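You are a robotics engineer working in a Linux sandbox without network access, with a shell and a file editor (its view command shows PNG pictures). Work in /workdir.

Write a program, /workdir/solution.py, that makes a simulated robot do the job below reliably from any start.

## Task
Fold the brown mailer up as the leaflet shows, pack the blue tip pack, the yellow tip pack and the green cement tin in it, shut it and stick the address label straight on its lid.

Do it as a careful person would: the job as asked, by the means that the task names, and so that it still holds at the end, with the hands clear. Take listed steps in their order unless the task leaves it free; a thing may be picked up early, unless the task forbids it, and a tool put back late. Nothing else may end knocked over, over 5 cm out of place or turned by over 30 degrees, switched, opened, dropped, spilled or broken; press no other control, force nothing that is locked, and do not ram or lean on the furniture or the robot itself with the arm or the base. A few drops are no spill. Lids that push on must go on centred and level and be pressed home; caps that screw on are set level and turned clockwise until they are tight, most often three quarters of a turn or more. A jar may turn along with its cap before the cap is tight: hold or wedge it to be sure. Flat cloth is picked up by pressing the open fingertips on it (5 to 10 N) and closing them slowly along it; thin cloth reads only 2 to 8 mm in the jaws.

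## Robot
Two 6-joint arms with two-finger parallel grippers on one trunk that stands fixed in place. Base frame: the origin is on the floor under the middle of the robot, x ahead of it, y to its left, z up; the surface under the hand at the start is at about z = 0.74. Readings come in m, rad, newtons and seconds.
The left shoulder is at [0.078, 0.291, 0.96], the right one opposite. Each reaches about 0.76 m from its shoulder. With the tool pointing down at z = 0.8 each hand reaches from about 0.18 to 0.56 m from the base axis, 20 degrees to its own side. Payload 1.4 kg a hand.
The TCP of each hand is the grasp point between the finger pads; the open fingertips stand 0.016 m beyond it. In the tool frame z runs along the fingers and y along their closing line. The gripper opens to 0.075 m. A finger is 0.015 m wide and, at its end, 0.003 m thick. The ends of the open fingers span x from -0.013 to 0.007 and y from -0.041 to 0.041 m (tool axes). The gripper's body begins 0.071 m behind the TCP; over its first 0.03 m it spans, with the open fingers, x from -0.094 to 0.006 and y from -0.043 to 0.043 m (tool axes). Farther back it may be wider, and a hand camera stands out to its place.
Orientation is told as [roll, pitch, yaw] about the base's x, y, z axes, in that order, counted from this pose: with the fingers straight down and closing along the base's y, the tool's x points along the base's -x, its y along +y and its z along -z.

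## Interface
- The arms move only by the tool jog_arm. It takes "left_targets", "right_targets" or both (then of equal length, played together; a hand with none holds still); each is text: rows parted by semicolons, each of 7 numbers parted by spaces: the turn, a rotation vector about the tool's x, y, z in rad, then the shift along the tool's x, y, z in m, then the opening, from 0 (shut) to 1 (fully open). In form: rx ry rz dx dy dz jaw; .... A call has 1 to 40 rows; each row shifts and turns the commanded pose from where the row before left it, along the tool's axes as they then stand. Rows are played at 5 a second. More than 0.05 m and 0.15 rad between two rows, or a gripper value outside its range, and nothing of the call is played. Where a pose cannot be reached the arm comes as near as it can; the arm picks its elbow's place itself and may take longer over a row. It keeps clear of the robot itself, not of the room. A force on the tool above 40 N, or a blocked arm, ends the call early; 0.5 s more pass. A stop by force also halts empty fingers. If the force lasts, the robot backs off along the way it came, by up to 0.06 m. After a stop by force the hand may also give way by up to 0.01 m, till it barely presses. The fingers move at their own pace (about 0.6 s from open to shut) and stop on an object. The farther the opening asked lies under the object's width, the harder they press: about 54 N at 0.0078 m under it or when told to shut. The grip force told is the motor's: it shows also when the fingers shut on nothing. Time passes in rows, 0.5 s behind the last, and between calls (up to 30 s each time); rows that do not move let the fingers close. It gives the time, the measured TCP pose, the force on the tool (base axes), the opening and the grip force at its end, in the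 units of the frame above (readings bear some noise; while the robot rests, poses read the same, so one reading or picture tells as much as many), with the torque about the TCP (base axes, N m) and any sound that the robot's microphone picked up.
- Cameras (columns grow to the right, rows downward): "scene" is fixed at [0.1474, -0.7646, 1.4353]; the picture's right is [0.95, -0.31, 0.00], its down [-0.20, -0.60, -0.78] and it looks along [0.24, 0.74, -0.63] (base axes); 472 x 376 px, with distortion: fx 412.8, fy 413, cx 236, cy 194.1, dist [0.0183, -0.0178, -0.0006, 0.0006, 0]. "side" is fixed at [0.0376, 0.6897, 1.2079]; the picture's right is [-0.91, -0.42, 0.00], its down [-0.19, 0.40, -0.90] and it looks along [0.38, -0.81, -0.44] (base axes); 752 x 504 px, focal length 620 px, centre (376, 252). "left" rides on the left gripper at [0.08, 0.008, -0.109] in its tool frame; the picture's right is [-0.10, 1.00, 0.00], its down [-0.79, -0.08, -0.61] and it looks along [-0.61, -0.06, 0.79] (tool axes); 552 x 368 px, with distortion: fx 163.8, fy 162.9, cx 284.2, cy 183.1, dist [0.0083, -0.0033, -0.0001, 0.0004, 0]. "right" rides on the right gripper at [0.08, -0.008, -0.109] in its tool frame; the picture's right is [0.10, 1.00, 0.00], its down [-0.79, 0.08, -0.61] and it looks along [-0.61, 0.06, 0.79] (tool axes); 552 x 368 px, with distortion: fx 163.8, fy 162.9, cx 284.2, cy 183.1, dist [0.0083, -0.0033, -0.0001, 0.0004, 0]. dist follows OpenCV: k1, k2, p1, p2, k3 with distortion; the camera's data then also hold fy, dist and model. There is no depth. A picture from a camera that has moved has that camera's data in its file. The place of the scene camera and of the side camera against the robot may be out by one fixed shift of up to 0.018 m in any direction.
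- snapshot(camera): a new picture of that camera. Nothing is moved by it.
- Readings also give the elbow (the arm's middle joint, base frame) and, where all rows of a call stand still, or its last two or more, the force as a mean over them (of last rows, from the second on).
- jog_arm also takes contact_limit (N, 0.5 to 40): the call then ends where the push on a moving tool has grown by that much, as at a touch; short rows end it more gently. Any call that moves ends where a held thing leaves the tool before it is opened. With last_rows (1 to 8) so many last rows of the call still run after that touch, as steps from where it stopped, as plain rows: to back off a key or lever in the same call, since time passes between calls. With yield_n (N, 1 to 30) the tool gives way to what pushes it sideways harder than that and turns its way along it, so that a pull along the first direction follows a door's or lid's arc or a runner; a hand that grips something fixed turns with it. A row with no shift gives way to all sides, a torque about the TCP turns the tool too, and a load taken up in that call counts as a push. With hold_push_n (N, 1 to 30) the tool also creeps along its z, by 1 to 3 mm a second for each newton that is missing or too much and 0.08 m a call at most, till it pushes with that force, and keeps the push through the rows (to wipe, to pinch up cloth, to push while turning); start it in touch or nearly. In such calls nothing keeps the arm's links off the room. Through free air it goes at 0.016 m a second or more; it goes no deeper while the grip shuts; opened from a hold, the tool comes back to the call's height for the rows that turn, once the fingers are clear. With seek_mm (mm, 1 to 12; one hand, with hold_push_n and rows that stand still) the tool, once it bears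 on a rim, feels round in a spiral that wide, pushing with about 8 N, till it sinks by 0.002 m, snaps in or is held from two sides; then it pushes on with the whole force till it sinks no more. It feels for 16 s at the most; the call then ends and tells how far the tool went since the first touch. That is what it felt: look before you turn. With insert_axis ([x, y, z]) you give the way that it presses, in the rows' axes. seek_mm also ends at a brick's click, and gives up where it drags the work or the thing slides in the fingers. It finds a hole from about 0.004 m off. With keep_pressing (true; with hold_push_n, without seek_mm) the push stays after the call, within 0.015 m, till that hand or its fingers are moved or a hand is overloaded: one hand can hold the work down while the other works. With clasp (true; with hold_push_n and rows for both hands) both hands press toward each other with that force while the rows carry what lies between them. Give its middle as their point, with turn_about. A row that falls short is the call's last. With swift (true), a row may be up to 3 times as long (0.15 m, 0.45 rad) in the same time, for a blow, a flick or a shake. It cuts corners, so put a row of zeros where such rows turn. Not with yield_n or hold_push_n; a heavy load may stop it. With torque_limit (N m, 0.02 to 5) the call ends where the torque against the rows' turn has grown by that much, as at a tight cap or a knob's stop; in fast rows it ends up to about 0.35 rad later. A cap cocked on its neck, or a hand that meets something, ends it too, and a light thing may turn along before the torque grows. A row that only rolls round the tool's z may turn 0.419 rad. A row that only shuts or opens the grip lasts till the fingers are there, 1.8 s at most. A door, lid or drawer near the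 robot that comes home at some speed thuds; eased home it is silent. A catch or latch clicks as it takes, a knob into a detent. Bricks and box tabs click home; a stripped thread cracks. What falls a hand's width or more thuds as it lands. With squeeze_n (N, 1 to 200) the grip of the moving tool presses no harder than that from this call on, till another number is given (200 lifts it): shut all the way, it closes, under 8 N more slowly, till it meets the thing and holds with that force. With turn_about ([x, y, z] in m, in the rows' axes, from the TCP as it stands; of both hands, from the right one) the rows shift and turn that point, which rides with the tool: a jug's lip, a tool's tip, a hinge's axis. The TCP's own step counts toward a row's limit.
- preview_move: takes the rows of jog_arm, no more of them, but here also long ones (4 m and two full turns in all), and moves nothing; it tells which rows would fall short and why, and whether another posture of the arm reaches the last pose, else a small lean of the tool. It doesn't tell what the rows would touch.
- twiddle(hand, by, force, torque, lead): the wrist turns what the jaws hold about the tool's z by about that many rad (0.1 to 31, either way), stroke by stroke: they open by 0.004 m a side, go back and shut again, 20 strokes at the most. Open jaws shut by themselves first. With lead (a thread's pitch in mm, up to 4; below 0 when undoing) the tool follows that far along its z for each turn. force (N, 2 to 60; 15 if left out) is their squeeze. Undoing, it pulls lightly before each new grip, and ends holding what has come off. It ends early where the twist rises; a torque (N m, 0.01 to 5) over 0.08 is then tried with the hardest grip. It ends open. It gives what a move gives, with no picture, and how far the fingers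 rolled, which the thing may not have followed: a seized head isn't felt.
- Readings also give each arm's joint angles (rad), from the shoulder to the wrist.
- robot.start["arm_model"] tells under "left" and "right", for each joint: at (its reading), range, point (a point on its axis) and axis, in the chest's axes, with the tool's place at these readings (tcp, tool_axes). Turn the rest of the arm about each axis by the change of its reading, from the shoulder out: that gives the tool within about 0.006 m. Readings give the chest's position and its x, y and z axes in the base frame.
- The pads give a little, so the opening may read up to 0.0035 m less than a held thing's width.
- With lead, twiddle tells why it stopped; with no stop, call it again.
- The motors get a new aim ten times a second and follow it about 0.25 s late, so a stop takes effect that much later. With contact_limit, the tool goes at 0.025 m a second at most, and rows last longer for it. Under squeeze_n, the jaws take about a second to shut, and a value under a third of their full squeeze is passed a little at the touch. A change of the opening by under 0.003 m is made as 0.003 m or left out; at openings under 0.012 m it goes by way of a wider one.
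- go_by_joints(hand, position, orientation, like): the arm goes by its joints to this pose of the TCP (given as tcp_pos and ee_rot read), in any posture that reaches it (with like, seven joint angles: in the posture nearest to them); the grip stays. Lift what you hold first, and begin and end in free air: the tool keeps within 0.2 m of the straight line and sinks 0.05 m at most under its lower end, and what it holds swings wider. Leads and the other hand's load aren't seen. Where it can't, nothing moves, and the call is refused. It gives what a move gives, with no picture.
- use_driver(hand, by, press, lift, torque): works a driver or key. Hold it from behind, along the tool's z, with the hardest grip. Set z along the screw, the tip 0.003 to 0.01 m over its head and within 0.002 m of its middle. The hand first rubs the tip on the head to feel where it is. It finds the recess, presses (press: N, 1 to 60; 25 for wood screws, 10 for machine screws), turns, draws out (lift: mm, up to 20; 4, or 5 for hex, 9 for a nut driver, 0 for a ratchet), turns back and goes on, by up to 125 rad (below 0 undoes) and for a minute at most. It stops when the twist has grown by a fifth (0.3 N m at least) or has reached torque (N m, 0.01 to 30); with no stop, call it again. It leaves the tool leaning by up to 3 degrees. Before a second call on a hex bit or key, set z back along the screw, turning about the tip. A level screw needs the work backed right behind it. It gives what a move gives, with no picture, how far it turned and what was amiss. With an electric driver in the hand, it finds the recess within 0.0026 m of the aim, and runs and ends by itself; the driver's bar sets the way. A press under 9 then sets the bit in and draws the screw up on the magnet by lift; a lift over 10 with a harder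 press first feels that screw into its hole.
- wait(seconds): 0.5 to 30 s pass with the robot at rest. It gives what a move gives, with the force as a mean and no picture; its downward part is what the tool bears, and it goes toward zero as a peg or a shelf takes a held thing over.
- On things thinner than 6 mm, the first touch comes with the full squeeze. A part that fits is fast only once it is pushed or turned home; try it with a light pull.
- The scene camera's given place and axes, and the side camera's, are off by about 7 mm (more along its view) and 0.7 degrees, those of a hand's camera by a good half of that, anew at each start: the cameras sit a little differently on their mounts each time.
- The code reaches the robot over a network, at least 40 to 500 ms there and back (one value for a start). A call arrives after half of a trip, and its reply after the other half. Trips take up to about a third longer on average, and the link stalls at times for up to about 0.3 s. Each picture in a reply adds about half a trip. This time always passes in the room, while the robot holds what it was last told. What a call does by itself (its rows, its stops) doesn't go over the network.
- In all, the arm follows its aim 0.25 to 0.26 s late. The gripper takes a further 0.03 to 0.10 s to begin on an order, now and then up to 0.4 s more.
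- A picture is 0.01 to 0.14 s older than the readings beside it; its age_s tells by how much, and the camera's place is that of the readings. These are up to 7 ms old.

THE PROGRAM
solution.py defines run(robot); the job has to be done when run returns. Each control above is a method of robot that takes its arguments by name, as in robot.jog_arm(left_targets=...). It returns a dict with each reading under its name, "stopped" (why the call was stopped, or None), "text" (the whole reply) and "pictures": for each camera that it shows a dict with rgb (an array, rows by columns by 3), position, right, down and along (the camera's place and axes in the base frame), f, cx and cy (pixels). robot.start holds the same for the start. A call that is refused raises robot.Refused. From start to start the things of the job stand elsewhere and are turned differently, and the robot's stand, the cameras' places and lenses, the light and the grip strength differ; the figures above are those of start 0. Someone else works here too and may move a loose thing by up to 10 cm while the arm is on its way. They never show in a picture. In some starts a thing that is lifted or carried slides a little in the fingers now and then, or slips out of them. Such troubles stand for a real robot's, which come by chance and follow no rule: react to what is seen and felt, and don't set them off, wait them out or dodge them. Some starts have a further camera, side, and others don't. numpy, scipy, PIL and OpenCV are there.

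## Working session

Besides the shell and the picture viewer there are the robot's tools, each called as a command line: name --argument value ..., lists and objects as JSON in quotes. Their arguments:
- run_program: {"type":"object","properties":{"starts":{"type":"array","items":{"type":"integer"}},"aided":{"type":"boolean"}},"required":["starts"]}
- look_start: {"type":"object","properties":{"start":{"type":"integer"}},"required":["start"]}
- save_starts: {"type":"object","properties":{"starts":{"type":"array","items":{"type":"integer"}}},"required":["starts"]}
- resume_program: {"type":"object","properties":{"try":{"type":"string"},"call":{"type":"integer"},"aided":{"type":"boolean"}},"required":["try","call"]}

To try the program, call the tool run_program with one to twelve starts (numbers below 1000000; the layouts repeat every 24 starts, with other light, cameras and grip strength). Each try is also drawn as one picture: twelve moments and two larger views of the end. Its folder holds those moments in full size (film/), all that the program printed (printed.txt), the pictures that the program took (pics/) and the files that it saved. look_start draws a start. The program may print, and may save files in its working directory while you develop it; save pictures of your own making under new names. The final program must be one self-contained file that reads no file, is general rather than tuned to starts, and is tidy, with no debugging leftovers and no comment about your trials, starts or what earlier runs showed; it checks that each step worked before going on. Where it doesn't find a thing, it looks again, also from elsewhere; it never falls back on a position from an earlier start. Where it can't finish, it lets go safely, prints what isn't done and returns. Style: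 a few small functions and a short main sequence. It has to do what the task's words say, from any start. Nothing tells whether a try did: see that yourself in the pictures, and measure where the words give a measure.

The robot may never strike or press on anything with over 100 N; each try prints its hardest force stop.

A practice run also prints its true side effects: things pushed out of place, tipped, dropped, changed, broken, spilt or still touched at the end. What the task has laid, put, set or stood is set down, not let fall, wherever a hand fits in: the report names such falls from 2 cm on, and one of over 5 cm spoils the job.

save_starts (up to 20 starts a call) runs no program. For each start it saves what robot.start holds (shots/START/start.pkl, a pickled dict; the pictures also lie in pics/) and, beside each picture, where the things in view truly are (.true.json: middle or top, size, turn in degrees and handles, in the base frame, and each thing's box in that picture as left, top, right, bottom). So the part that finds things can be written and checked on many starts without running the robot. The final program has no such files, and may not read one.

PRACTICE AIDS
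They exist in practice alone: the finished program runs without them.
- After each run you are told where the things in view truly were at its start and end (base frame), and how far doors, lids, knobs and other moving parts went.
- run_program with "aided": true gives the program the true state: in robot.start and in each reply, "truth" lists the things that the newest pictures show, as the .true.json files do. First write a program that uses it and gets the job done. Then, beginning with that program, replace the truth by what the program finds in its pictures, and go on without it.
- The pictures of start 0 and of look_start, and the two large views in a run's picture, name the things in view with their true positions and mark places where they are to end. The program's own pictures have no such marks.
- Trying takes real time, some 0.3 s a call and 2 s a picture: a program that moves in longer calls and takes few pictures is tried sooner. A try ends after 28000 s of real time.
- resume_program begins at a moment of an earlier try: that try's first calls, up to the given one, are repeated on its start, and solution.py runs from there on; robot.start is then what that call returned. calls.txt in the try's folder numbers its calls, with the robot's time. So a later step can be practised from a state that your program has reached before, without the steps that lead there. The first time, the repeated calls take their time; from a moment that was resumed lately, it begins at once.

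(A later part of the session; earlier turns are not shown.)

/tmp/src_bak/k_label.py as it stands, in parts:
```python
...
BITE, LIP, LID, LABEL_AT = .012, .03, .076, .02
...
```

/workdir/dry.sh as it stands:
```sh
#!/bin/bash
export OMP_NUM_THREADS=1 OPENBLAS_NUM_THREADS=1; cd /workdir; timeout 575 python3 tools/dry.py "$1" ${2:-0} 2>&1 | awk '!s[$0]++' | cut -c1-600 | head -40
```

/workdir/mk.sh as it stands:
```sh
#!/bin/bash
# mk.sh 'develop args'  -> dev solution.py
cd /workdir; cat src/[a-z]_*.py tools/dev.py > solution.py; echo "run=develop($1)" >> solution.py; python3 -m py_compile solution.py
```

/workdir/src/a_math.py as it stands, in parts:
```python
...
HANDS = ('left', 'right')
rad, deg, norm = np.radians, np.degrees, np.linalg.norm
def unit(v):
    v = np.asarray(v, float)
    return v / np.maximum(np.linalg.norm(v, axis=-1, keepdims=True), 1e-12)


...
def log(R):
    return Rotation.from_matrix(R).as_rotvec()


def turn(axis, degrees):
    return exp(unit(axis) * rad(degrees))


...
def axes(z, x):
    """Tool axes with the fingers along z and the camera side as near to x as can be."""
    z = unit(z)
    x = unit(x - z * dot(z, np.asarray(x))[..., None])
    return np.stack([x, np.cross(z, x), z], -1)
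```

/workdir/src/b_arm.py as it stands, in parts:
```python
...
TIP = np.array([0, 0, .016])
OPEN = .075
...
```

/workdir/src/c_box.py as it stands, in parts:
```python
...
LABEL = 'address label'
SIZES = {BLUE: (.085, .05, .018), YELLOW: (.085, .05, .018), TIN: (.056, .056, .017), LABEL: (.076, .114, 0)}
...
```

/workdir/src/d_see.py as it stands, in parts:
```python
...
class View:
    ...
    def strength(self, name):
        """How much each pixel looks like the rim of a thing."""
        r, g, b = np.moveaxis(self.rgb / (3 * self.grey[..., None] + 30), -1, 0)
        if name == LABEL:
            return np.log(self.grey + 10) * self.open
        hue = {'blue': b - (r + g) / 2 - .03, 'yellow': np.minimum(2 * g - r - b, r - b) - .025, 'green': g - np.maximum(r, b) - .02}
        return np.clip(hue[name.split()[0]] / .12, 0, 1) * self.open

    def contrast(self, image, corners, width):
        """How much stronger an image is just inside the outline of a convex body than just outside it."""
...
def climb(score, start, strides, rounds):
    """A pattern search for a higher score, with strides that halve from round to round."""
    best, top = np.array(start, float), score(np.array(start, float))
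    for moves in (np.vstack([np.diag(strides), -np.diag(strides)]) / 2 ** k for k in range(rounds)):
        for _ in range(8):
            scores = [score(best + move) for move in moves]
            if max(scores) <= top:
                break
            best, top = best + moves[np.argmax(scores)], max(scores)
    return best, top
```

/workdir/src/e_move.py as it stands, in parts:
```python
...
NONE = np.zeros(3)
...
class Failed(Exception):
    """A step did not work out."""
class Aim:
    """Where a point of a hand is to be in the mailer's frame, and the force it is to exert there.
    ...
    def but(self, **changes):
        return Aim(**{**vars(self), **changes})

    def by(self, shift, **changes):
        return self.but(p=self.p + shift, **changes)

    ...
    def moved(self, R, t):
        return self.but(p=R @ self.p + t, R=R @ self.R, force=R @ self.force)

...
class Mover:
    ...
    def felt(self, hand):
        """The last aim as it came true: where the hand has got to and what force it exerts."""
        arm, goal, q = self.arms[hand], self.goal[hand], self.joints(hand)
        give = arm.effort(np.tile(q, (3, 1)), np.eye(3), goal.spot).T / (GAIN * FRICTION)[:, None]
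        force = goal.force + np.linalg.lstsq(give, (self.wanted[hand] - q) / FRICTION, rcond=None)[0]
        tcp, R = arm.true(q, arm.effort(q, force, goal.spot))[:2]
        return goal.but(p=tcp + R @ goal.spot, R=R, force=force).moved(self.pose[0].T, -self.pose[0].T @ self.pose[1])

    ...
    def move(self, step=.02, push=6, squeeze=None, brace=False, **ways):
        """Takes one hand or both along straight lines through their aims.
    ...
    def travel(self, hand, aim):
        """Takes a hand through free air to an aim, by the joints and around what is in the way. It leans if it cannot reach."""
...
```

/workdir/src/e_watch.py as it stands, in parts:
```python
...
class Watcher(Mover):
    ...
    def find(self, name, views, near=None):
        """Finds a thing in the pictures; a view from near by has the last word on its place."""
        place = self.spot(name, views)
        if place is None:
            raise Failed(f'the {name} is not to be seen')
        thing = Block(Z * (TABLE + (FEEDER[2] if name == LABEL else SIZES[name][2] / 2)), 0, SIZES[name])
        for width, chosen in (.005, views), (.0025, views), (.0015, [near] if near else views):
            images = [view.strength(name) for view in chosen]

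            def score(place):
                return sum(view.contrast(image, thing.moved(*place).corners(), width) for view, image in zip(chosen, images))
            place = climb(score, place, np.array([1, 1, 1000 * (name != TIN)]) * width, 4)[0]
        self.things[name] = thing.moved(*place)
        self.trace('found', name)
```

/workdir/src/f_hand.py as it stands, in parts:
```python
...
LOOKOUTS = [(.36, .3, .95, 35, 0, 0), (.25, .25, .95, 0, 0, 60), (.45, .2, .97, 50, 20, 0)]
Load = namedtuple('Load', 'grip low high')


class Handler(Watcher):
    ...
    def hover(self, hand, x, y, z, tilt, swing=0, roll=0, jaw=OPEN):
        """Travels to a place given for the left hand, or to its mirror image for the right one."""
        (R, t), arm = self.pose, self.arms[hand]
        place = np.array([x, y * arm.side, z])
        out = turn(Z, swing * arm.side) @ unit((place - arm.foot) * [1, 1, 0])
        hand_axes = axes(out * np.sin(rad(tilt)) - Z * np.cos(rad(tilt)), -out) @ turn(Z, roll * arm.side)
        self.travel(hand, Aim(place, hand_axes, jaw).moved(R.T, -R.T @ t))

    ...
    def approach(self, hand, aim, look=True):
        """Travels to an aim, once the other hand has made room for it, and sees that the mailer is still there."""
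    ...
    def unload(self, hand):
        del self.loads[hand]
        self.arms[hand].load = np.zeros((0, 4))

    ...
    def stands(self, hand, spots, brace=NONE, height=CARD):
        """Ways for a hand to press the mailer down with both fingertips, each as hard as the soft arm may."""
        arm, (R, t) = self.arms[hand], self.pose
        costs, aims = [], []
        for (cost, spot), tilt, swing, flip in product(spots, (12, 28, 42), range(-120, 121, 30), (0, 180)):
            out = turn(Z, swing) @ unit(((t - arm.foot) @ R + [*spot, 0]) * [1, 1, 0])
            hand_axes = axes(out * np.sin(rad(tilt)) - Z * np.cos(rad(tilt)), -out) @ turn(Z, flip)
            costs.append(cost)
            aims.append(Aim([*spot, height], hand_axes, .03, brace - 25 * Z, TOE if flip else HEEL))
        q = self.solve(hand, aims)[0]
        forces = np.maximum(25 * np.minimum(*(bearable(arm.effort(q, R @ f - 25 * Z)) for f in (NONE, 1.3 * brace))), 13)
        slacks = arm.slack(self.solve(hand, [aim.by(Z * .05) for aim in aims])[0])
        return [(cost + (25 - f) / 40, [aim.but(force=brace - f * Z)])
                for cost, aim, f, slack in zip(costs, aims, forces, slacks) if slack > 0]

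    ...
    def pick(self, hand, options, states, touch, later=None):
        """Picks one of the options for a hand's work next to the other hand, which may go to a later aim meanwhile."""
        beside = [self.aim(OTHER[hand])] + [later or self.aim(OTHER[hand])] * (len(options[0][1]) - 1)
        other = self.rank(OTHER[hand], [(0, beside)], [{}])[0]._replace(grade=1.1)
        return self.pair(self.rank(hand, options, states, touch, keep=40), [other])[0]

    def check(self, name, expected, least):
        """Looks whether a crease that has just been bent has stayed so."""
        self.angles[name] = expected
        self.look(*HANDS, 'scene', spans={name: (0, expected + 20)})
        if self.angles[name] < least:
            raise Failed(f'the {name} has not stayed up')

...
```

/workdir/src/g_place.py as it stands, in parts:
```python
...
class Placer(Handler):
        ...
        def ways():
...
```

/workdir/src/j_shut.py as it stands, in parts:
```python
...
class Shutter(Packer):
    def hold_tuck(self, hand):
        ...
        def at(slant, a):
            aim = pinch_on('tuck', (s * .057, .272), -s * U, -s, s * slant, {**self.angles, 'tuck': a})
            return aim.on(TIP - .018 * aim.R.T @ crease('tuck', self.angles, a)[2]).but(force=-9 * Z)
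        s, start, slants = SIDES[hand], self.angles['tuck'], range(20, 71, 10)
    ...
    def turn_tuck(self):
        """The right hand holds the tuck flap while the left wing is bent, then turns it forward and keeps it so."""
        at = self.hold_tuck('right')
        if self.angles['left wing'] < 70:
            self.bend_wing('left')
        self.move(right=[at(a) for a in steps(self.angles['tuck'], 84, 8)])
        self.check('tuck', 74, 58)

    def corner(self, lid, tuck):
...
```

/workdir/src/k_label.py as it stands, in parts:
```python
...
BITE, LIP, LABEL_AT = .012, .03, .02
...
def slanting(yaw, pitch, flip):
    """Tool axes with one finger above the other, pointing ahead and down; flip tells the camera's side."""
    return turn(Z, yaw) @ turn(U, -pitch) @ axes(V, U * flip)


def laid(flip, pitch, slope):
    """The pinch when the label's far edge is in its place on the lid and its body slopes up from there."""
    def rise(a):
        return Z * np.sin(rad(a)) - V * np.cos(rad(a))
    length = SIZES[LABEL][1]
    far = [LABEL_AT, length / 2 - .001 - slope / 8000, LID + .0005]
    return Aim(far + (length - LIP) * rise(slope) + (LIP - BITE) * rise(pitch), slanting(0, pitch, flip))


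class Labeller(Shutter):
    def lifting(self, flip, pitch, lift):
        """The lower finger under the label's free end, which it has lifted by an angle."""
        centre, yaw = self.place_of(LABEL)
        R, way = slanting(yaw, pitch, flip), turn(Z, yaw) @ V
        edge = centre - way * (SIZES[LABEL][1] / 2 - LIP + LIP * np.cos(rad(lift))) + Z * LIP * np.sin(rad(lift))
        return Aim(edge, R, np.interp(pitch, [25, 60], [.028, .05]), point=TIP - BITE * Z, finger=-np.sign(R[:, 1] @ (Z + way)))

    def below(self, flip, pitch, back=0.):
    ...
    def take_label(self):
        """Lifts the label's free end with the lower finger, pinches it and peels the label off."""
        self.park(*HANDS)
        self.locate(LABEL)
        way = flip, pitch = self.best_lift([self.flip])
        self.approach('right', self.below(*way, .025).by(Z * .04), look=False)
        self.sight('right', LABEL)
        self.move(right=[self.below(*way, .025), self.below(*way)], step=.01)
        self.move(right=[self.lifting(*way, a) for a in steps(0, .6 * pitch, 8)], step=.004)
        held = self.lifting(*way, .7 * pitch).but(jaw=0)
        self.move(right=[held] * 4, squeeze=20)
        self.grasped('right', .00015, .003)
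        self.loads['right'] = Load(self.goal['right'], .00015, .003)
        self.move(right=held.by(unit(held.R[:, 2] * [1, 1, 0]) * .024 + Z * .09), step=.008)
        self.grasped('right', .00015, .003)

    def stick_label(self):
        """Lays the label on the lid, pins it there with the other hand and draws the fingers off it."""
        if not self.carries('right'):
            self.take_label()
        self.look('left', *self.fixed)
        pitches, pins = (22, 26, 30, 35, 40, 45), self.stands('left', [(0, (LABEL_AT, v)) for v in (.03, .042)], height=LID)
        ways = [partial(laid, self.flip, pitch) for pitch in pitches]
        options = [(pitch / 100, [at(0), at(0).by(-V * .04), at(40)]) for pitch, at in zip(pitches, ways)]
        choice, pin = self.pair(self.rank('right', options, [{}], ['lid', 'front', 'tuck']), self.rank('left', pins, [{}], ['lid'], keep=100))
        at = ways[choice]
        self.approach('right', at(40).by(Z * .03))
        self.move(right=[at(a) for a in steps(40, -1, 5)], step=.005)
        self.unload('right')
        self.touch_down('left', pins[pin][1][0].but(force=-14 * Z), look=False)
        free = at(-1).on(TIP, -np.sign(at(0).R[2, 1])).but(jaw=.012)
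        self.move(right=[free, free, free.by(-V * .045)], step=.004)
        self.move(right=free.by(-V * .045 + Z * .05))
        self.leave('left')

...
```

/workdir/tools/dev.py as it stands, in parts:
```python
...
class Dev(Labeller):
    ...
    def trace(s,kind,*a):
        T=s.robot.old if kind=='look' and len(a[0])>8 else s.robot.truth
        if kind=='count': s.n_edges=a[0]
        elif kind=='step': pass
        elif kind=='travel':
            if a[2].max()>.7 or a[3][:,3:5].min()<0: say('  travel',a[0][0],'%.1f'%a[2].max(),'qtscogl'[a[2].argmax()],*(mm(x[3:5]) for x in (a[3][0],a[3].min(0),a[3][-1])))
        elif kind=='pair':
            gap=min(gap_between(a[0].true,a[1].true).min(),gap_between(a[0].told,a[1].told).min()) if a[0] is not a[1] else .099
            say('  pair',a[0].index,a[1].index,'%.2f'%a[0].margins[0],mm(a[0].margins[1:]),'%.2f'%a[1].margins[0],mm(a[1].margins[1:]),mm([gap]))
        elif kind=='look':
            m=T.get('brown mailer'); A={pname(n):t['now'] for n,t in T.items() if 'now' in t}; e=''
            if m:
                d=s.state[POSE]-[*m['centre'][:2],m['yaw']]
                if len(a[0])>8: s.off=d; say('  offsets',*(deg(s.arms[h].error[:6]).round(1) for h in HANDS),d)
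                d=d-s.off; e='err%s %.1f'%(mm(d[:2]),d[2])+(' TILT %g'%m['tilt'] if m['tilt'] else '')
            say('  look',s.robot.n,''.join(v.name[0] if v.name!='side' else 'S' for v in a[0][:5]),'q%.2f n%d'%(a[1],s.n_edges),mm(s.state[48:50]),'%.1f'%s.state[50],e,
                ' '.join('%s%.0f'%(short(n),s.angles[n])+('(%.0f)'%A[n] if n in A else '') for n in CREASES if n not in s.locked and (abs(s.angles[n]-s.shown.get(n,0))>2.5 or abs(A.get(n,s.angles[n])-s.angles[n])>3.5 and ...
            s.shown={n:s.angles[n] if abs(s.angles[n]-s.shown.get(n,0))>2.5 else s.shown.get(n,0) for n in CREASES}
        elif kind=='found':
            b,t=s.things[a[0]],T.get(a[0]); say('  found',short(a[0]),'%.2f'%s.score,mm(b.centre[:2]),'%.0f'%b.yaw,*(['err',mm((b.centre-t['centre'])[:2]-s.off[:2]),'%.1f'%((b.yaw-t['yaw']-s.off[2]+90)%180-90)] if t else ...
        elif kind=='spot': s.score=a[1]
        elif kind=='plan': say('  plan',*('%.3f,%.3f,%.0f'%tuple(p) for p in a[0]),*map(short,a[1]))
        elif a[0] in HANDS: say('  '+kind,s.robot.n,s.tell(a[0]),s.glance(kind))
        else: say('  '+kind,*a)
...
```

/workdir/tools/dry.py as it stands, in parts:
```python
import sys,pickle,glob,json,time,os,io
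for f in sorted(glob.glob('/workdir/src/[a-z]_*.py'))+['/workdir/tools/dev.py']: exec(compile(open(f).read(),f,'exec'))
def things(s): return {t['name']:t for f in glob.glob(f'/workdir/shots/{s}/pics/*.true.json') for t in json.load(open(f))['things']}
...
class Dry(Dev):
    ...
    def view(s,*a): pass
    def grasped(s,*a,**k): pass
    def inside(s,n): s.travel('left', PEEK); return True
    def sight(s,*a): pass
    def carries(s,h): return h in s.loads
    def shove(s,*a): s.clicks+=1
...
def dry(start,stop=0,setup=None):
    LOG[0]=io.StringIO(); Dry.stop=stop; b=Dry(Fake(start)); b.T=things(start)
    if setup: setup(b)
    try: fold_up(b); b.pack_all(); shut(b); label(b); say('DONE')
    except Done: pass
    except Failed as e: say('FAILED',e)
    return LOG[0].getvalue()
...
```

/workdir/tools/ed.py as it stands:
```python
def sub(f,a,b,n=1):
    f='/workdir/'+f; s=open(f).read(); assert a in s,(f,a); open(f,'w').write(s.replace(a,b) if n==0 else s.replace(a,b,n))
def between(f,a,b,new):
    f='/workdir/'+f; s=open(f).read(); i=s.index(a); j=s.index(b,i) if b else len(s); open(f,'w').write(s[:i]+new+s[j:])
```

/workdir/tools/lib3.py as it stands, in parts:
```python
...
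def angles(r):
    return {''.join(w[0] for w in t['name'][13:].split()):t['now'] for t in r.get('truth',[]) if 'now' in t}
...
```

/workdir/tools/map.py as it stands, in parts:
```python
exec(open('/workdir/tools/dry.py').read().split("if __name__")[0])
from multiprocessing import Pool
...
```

```bash
cd /workdir && cat > /tmp/e.py <<'E'
from ed import *
sub('src/d_see.py',"return np.log(self.grey + 10) * self.open","return np.log(self.rgb[..., 2] + 10) * self.open")
between('src/e_watch.py',"        for width, chosen in (.005","        self.things[name] =","""        for width, chosen in (.005, views), (.0025, views), (.0015, [near] if near else views):
            place = matched(name, chosen, lambda p: thing.moved(*p).corners(), place, [1, 1, 1000 * (name != TIN)], width)[0]
""")
sub('src/d_see.py',"    return best, top\n","""    return best, top


def matched(name, views, corners, guess, scales, width):
    \"\"\"The parameters near a guess with which a thing's corners(parameters) suit the pictures best, and how well.\"\"\"
    images = [view.strength(name) for view in views]
    return climb(lambda p: sum(view.contrast(image, corners(p), width) for view, image in zip(views, images)),
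                 guess, np.array(scales) * width, 4)
""")
sub('src/f_hand.py',"    def check(self, name, expected, least):","""    def watch(self, hand, point, normal):
        \"\"\"Takes a picture of a face from near by, as squarely as the hand can get at it.\"\"\"
        arm, (R, t) = self.arms[hand], self.pose
        out, options = unit((point + (t - arm.foot) @ R) * [1, 1, 0]), []
        for tilt, swing, roll in product((5, 15, 25, 35, 45), (-30, 0, 30), range(-120, 121, 30)):
            aim = Aim(point, pointing(turn(Z, swing) @ out, tilt, roll), OPEN, point=FOCUS)
            options.append((1 + unit(aim.R @ (FOCUS - LENS)) @ normal, [aim]))
        self.approach(hand, options[self.pick(hand, options, [{}], [])][1][0], look=False)
        return self.view(hand)

    def check(self, name, expected, least, **spans):""")
sub('src/f_hand.py',"spans={name: (0, expected + 20)})","spans={**spans, name: (0, expected + 20)})")
sub('src/f_hand.py',"""Load = namedtuple('Load', 'grip low high')
""","""LENS, FOCUS = np.array([.08, 0, -.109]), np.array([.01, 0, .1])
Load = namedtuple('Load', 'grip low high')


def pointing(out, tilt, roll):
    \"\"\"Tool axes with the fingers tilted from straight down toward a level direction; unrolled, the camera is behind them.\"\"\"
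    return axes(out * np.sin(rad(tilt)) - Z * np.cos(rad(tilt)), -out) @ turn(Z, roll)
""")
sub('src/f_hand.py',"""        hand_axes = axes(out * np.sin(rad(tilt)) - Z * np.cos(rad(tilt)), -out) @ turn(Z, roll * arm.side)
        self.travel(hand, Aim(place, hand_axes, jaw)""","""        self.travel(hand, Aim(place, pointing(out, tilt, roll * arm.side), jaw)""")
sub('src/f_hand.py',"""            hand_axes = axes(out * np.sin(rad(tilt)) - Z * np.cos(rad(tilt)), -out) @ turn(Z, flip)
""","")
sub('src/f_hand.py',"Aim([*spot, height], hand_axes,","Aim([*spot, height], pointing(out, tilt, flip),")
sub('src/j_shut.py',"""        self.check('tuck', 74, 58)
""","""        self.trace('turned', 'right')
        self.angles['lid'] += 6
        self.check('tuck', 78, 58, lid=(-5, 25))
""")
sub('src/j_shut.py',".but(force=-9 * Z)",".but(force=V * a / 60 - 8 * Z)")
between('src/k_label.py',"def laid(","class Labeller",'''def laid(flip, pitch, slope, slip=NONE):
    """The pinch when the label's far edge is in its place on the lid and its body slopes up from there."""
    def rise(a):
        return Z * np.sin(rad(a)) - V * np.cos(rad(a))
    length = SIZES[LABEL][1]
    far = [LABEL_AT, length / 2 - .001 - slope / 8000, LID + .0005]
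    return Aim(far + (length - LIP) * rise(slope) + (LIP - BITE) * rise(pitch), slanting(0, pitch, flip) @ turn(V, -slip[2]),
               point=TIP + [slip[0], 0, slip[1]])


def hanging(hand, slip):
    """The corners of the label's body in a hand. It has slipped along the tool's x and z, is spun in the jaws, and droops."""
    R = hand.R @ turn(V, slip[2])
    fold_ = hand.tcp + hand.R @ (TIP + [slip[0], 0, slip[1]]) + R[:, 2] * (LIP - BITE)
    way = R[:, 2] * np.cos(rad(slip[3])) - R[:, 1] * np.sign(R[2, 1]) * np.sin(rad(slip[3]))
    return np.array([fold_ + R[:, 0] * side * SIZES[LABEL][0] / 2 + way * far for side in (-1, 1) for far in (0, SIZES[LABEL][1] - LIP)])


''')
between('src/k_label.py',"        self.grasped('right', .00015, .003)\n        self.loads","    def stick_label",'''        self.loads['right'] = Load(self.goal['right'], -1, .003)
        self.move(right=held.by(unit(held.R[:, 2] * [1, 1, 0]) * .024 + Z * .09), step=.008)

    def label_slip(self):
        """Looks how the label hangs in the hand."""
        (R, t), hand, guess = self.pose, self.felt('right').moved(*self.pose), [0, 0, 0, 14]
        corners = (hanging(hand, guess) - t) @ R
        normal = unit(np.cross(corners[1] - corners[0], corners[2] - corners[0]))
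        views = [self.watch('left', corners.mean(0), normal * np.sign(normal[2])), *map(self.view, self.fixed)]
        seeds = [matched(LABEL, views, partial(hanging, hand), [0, 0, spin, 14], [1, 1, 600, 600], .005) for spin in (-12, 0, 12)]
        slip = max(seeds, key=lambda found: found[1])[0]
        for width in .0025, .0015:
            slip, score = matched(LABEL, views, partial(hanging, hand), slip, [1, 1, 600, 600], width)
        self.trace('slip', slip * [1e3, 1e3, 1, 1], score)
        if score < 300:
            self.unload('right')
            raise Failed('the label is not in the hand')
        return slip

''')
sub('src/k_label.py',"""        at = ways[choice]
        self.approach('right', at(40).by(Z * .03))
""","""        self.approach('right', ways[choice](40).by(Z * .03))
        at = partial(ways[choice], slip=self.label_slip())
        self.approach('left', pins[pin][1][0].by(Z * .1 - U * .08), look=False)
""")
sub('tools/dry.py',"    def sight(s,*a): pass","    def sight(s,*a): pass\n    def label_slip(s): s.watch('left',hanging(s.aim('right'),[0,0,0,14]).mean(0),unit(V*.64+Z*.77)); return NONE")
sub('tools/dev.py',"        elif a[0] in HANDS:","        elif isinstance(a[0],str) and a[0] in HANDS:")
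E
PYTHONPATH=tools python3 /tmp/e.py && ./mk.sh "source='095',stage=16,tries=1,peek=0" && python3 - <<'E'
import sys; sys.argv=['x']; __name__='m'
exec(open('/workdir/tools/dry.py').read())
L=dry(11); print(L[L.index('== 19'):])
E
```

```text
== 19 stick_label call 318 t 0.0
  pair 0 0 0.24 [55 120 149 80] 0.24 [55 120 149 80] [99]
  lift 1 25
  pair 1 3 0.51 [81 10 44 285] 0.10 [92 226 7 192] [20]
  pair 28 0 0.21 [223 213 128 187] 0.60 [165 80 88 283] [46]
== 20 press_label call 332 t 0.0
DONE
```

```bash
cd /workdir && cat > /tmp/e.py <<'E'
from ed import *
sub('src/k_label.py',"""        pitches, pins = (22, 26, 30, 35, 40, 45), self.stands('left', [(0, (LABEL_AT, v)) for v in (.03, .042)], height=LID)
""","""        pitches, stands = (22, 26, 30, 35, 40, 45), self.stands('left', [(0, (LABEL_AT, v)) for v in (.03, .042)], height=LID)
        pins = [(cost, [aim.but(force=-14 * Z)] * 2 + [aim.by(Z * .07 - U * .12, force=NONE)]) for cost, (aim,) in stands]
""")
sub('src/k_label.py',"pins[pin][1][0].by(Z * .1 - U * .08)","pins[pin][1][2]")
sub('src/k_label.py',"pins[pin][1][0].but(force=-14 * Z)","pins[pin][1][0]")
sub('src/k_label.py',"""        self.unload('right')
        self.touch_down""","""        self.trace('laid', 'right')
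        self.unload('right')
        self.touch_down""")
E
PYTHONPATH=tools python3 /tmp/e.py && ./mk.sh "source='095',stage=16,tries=1,peek=1" && python3 - <<'E'
import sys; sys.argv=['x']; __name__='m'
exec(open('/workdir/tools/dry.py').read())
L=dry(11); print(L[L.index('== 19'):])
E
```

```text
== 19 stick_label call 318 t 0.0
  pair 0 0 0.24 [55 120 149 80] 0.24 [55 120 149 80] [99]
  lift 1 25
  pair 1 1 0.51 [81 10 44 285] 0.19 [94 210 7 149] [33]
  pair 28 0 0.21 [223 213 128 187] 0.60 [165 80 88 283] [46]
  laid 327 r [20 -44 83] d[0 0 0] F[0 0 0] w75.0 
== 20 press_label call 332 t 0.0
DONE
```

resume_program --try "095_start11" --call 457 --aided true

```text
start 11: the program ran to its end; ended at 922 s after 108 calls; force stops 0; side effects: none; picture: runs/098_start11/film.png
truly, at the start (base frame, m): brown mailer middle [0.421, -0.001, 0.741], turned -98.0 degrees; blue tip pack middle [0.369, 0.274, 0.749], turned -116.0 degrees; brown mailer inside top [0.425, -0.001, 0.743], turned -98.0 degrees; yellow tip pack middle [0.551, 0.285, 0.749], turned 166.0 degrees; green cement tin middle [0.632, 0.184, 0.748], turned 66.0 degrees; address label middle [0.54, -0.367, 0.815], turned -99.0 degrees; brown mailer right front ear middle [0.313, -0.107, 0.741], turned to -0.0 degrees (shut 90.0, open 0.0); brown mailer right outer wall middle [0.402, -0.135, 0.741], turned to -0.0 degrees (shut 90.0, open 0.0); brown mailer right wall top middle [0.396, -0.174, 0.741], turned to 0.0 degrees (shut 90.0, open 0.0); brown mailer right inner wall middle [0.391, -0.213, 0.741], turned to 0.0 degrees (shut 90.0, open 0.0); brown mailer front wall middle [0.329, 0.012, 0.741], turned to -0.0 degrees (shut 90.0, open 0.0); brown mailer right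 back ear middle [0.495, -0.133, 0.741], turned to 0.0 degrees (shut 90.0, open 0.0); brown mailer back wall middle [0.513, -0.014, 0.741], turned to -0.0 degrees (shut 90.0, open 0.0); brown mailer left front ear middle [0.347, 0.131, 0.741], turned to -0.0 degrees (shut 90.0, open 0.0); brown mailer right lid wing middle [0.587, -0.139, 0.741], turned to 0.0 degrees (shut 90.0, open 0.0); brown mailer left outer wall middle [0.439, 0.133, 0.741], turned to -0.0 degrees (shut 90.0, open 0.0)
truly, at the end (base frame, m): address label middle [0.403, -0.02, 0.815], turned -94.0 degrees; brown mailer right wall top middle [0.401, -0.091, 0.815], turned to 88.6 degrees (shut 90.0, open 0.0); brown mailer left wall top middle [0.417, 0.099, 0.815], turned to 89.3 degrees (shut 90.0, open 0.0); brown mailer right front ear middle [0.37, -0.088, 0.777], turned to 89.5 degrees (shut 90.0, open 0.0); brown mailer right outer wall middle [0.401, -0.094, 0.778], turned to 89.6 degrees (shut 90.0, open 0.0); brown mailer left outer wall middle [0.417, 0.102, 0.778], turned to 89.6 degrees (shut 90.0, open 0.0); brown mailer left lid wing middle [0.418, 0.091, 0.785], turned to 89.2 degrees (shut 90.0, open 0.0); brown mailer right lid wing middle [0.404, -0.083, 0.785], turned to 89.2 degrees (shut 90.0, open 0.0); brown mailer left inner wall middle [0.416, 0.095, 0.779], turned to 90.1 degrees (shut 90.0, open 0.0); brown mailer right inner wall middle [0.402, -0.087, 0.779], turned to 90.8 degrees (shut 90.0, open 0.0); label feeder middle [0.565, -0.371, 0.777], turned -99.0 degrees; brown mailer lid middle [0.409, 0.004, 0.812], turned to 91.4 degrees (shut 90.0, open 0.0); white dye bottle middle [0.385, -0.58, 0.782], turned -90.0 degrees; brown mailer front wall middle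 [0.352, 0.008, 0.778], turned to 89.3 degrees (shut 90.0, open 0.0); brown mailer back wall middle [0.465, -0.001, 0.778], turned to 91.0 degrees (shut 90.0, open 0.0); dauber brush middle [0.495, -0.58, 0.778], turned 90.0 degrees
truly, parts that move: brown mailer right front ear turns from 90 (shut) to 0 (open) degrees: -0 at the start, -0 to 89.5 on the way, 89.5 at the end; brown mailer right outer wall turns from 90 (shut) to 0 (open) degrees: -0 at the start, -0 to 89.6 on the way, 89.6 at the end; brown mailer right wall top turns from 90 (shut) to 0 (open) degrees: 0 at the start, 0 to 88.7 on the way, 88.6 at the end; brown mailer right inner wall turns from 90 (shut) to 0 (open) degrees: 0 at the start, 0 to 90.8 on the way, 90.8 at the end; brown mailer front wall turns from 90 (shut) to 0 (open) degrees: -0 at the start, -0 to 89.5 on the way, 89.3 at the end; brown mailer right back ear turns from 90 (shut) to 0 (open) degrees: 0 at the start, 0 to 0 on the way, 0 at the end; brown mailer back wall turns from 90 (shut) to 0 (open) degrees: -0 at the start, -0 to 91.1 on the way, 91 at the end; brown mailer left front ear turns from 90 (shut) to 0 (open) degrees: -0 at the start, -0 to 89.5 on the way, 89.5 at the end
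```

```bash
cd /workdir && tail -n +10 runs/098_start11/log.txt
```

```text
  turned 481 r [55 30 182] d[-2 -10 -3] F[-2 4 -7] w2.1 | [413 -3 742] -86 tilt0 TU76 rw86 lw86 LI9
  look 485 lrs q0.89 n378 [405 -5] -86.5 err[-8 -2] -0.5 LI9(9) TU76(76)
  pair 8 0 0.49 [82 23 8 264] 0.12 [86 104 -4 64] [72]
  look 487 l q0.92 n127 [403 -4] -86.9 err[-10 -1] -0.9 
  landed 488 l [-56 5 190] d[-1 -2 2] F[0 1 -3] w42.9 | [413 -3 742] -86 tilt0 TU77 rw86 lw86 LI8
  follow 120 l [-57 3 159] d[-2 -9 -3] F[0 1 -4] w42.9 | [413 -3 741] -86 tilt0 TU117 lw86 LI12 rw86
  sandwich 495 l [-55 3 141] d[0 -1 -3] F[0 -1 -4] w25.6 | [413 -3 741] -87 tilt0 lw86 TU142 LI21 rw86
  swung 497 l [-54 -31 75] d[0 -3 -7] F[0 1 -2] w26.0 | [411 -3 741] -86 tilt0 lw89 TU143 LI72 rw89
  upright 499 l [-55 -23 97] d[0 -5 -10] F[0 -1 -1] w37.4 | [407 -2 741] -86 tilt0 lw89 TU102 LI74 rw89
  opened 501 l [-57 -22 96] d[-2 -4 -11] F[0 -1 0] w70.5 | [401 -2 741] -83 tilt0 lw89 TU103 LI72 rw89
  closed 504 l [-55 -26 74] d[0 -1 -3] F[0 -1 -14] w70.9 | [401 -2 741] -83 tilt0 lw89 TU88 LI91 rw89
  look 509 lsS q0.95 n383 [393 -4] -83.0 err[-8 -2] -0.0 LI91(91) TU89(88) lw85(89) rw84(89)
== 18 present_lid call 509 t 814.2
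  found al 0.71 [531 -371] -100 err [-9 -4] -0.8
  pair 0 0 0.22 [55 112 138 82] 0.22 [55 112 138 82] [99]
  lift 1 25
  pair 89 59 0.79 [101 189 6 189] 0.91 [101 182 10 139] [32]
  look 515 l q0.91 n75 [392 -5] -83.7  
  look 518 r q0.86 n80 [391 -2] -81.9  
  look 526 lrs q0.92 n309 [414 0] -92.7  
== 19 stick_label call 526 t 842.1
  found al 0.73 [530 -371] -100 err [-10 -4] -0.5
  pair 0 0 0.21 [55 110 152 81] 0.21 [55 110 152 81] [99]
  lift 1 25
  found al 0.74 [533 -370] -100 err [-7 -3] -1.0
  look 541 lsS q0.95 n428 [414 0] -92.5  
  pair 1 1 0.53 [81 10 45 286] 0.22 [94 214 7 133] [35]
  look 543 r q0.99 n128 [416 -2] -92.5 err[-5 -4] -0.5 
  pair 28 0 0.29 [221 207 122 179] 0.61 [165 80 88 284] [40]
  slip [-1.12  3.31 -1.46 13.18] 1274.8746
  laid 549 r [23 -48 83] d[3 -4 0] F[-1 2 0] w0.2 | [422 3 741] -93 tilt0 
== 20 press_label call 555 t 893.7
  look 558 l q0.71 n131 [412 0] -92.7 err[-10 -3] 0.3 
DONE 921.2
```

```bash
cd /workdir && cat > tools/sum.py <<'E'
import sys,glob,re
for f in sorted(glob.glob(f'/workdir/runs/{sys.argv[1]}_start*/log.txt'),key=lambda f:int(f.split('start')[1].split('/')[0])):
    out=[];st='';q=[]
    for l in open(f):
        w=l.split()
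        if w[0]=='==': st=w[1]
        elif w[0] in('FAILED','DONE','GAVE','STOP'): out.append('@'+st+' '+' '.join(w).replace('FAILED ','F').replace('a move was cut short: ','')[:70])
        elif w[0]=='NOTE' and 'click' not in l and 'left the tool' not in l: out.append('@'+st+' N'+' '.join(w[1:])[:110])
        elif w[0]=='look' and float(w[3][1:])<.6: q.append(st)
    print(f.split('/')[-2],'; '.join(out),('| low q at '+','.join(dict.fromkeys(q))) if q else '')
E
cat > st.sh <<'E'
#!/bin/bash
# st.sh run start stage [lines] : log of one stage
awk -v s=$3 '/^==/{on=($2==s)} on' /workdir/runs/$1_start$2/log.txt | head -n ${4:-40} | cut -c1-190
E
chmod +x st.sh; ./mk.sh "tries=2"
```

```text
(no output)
```

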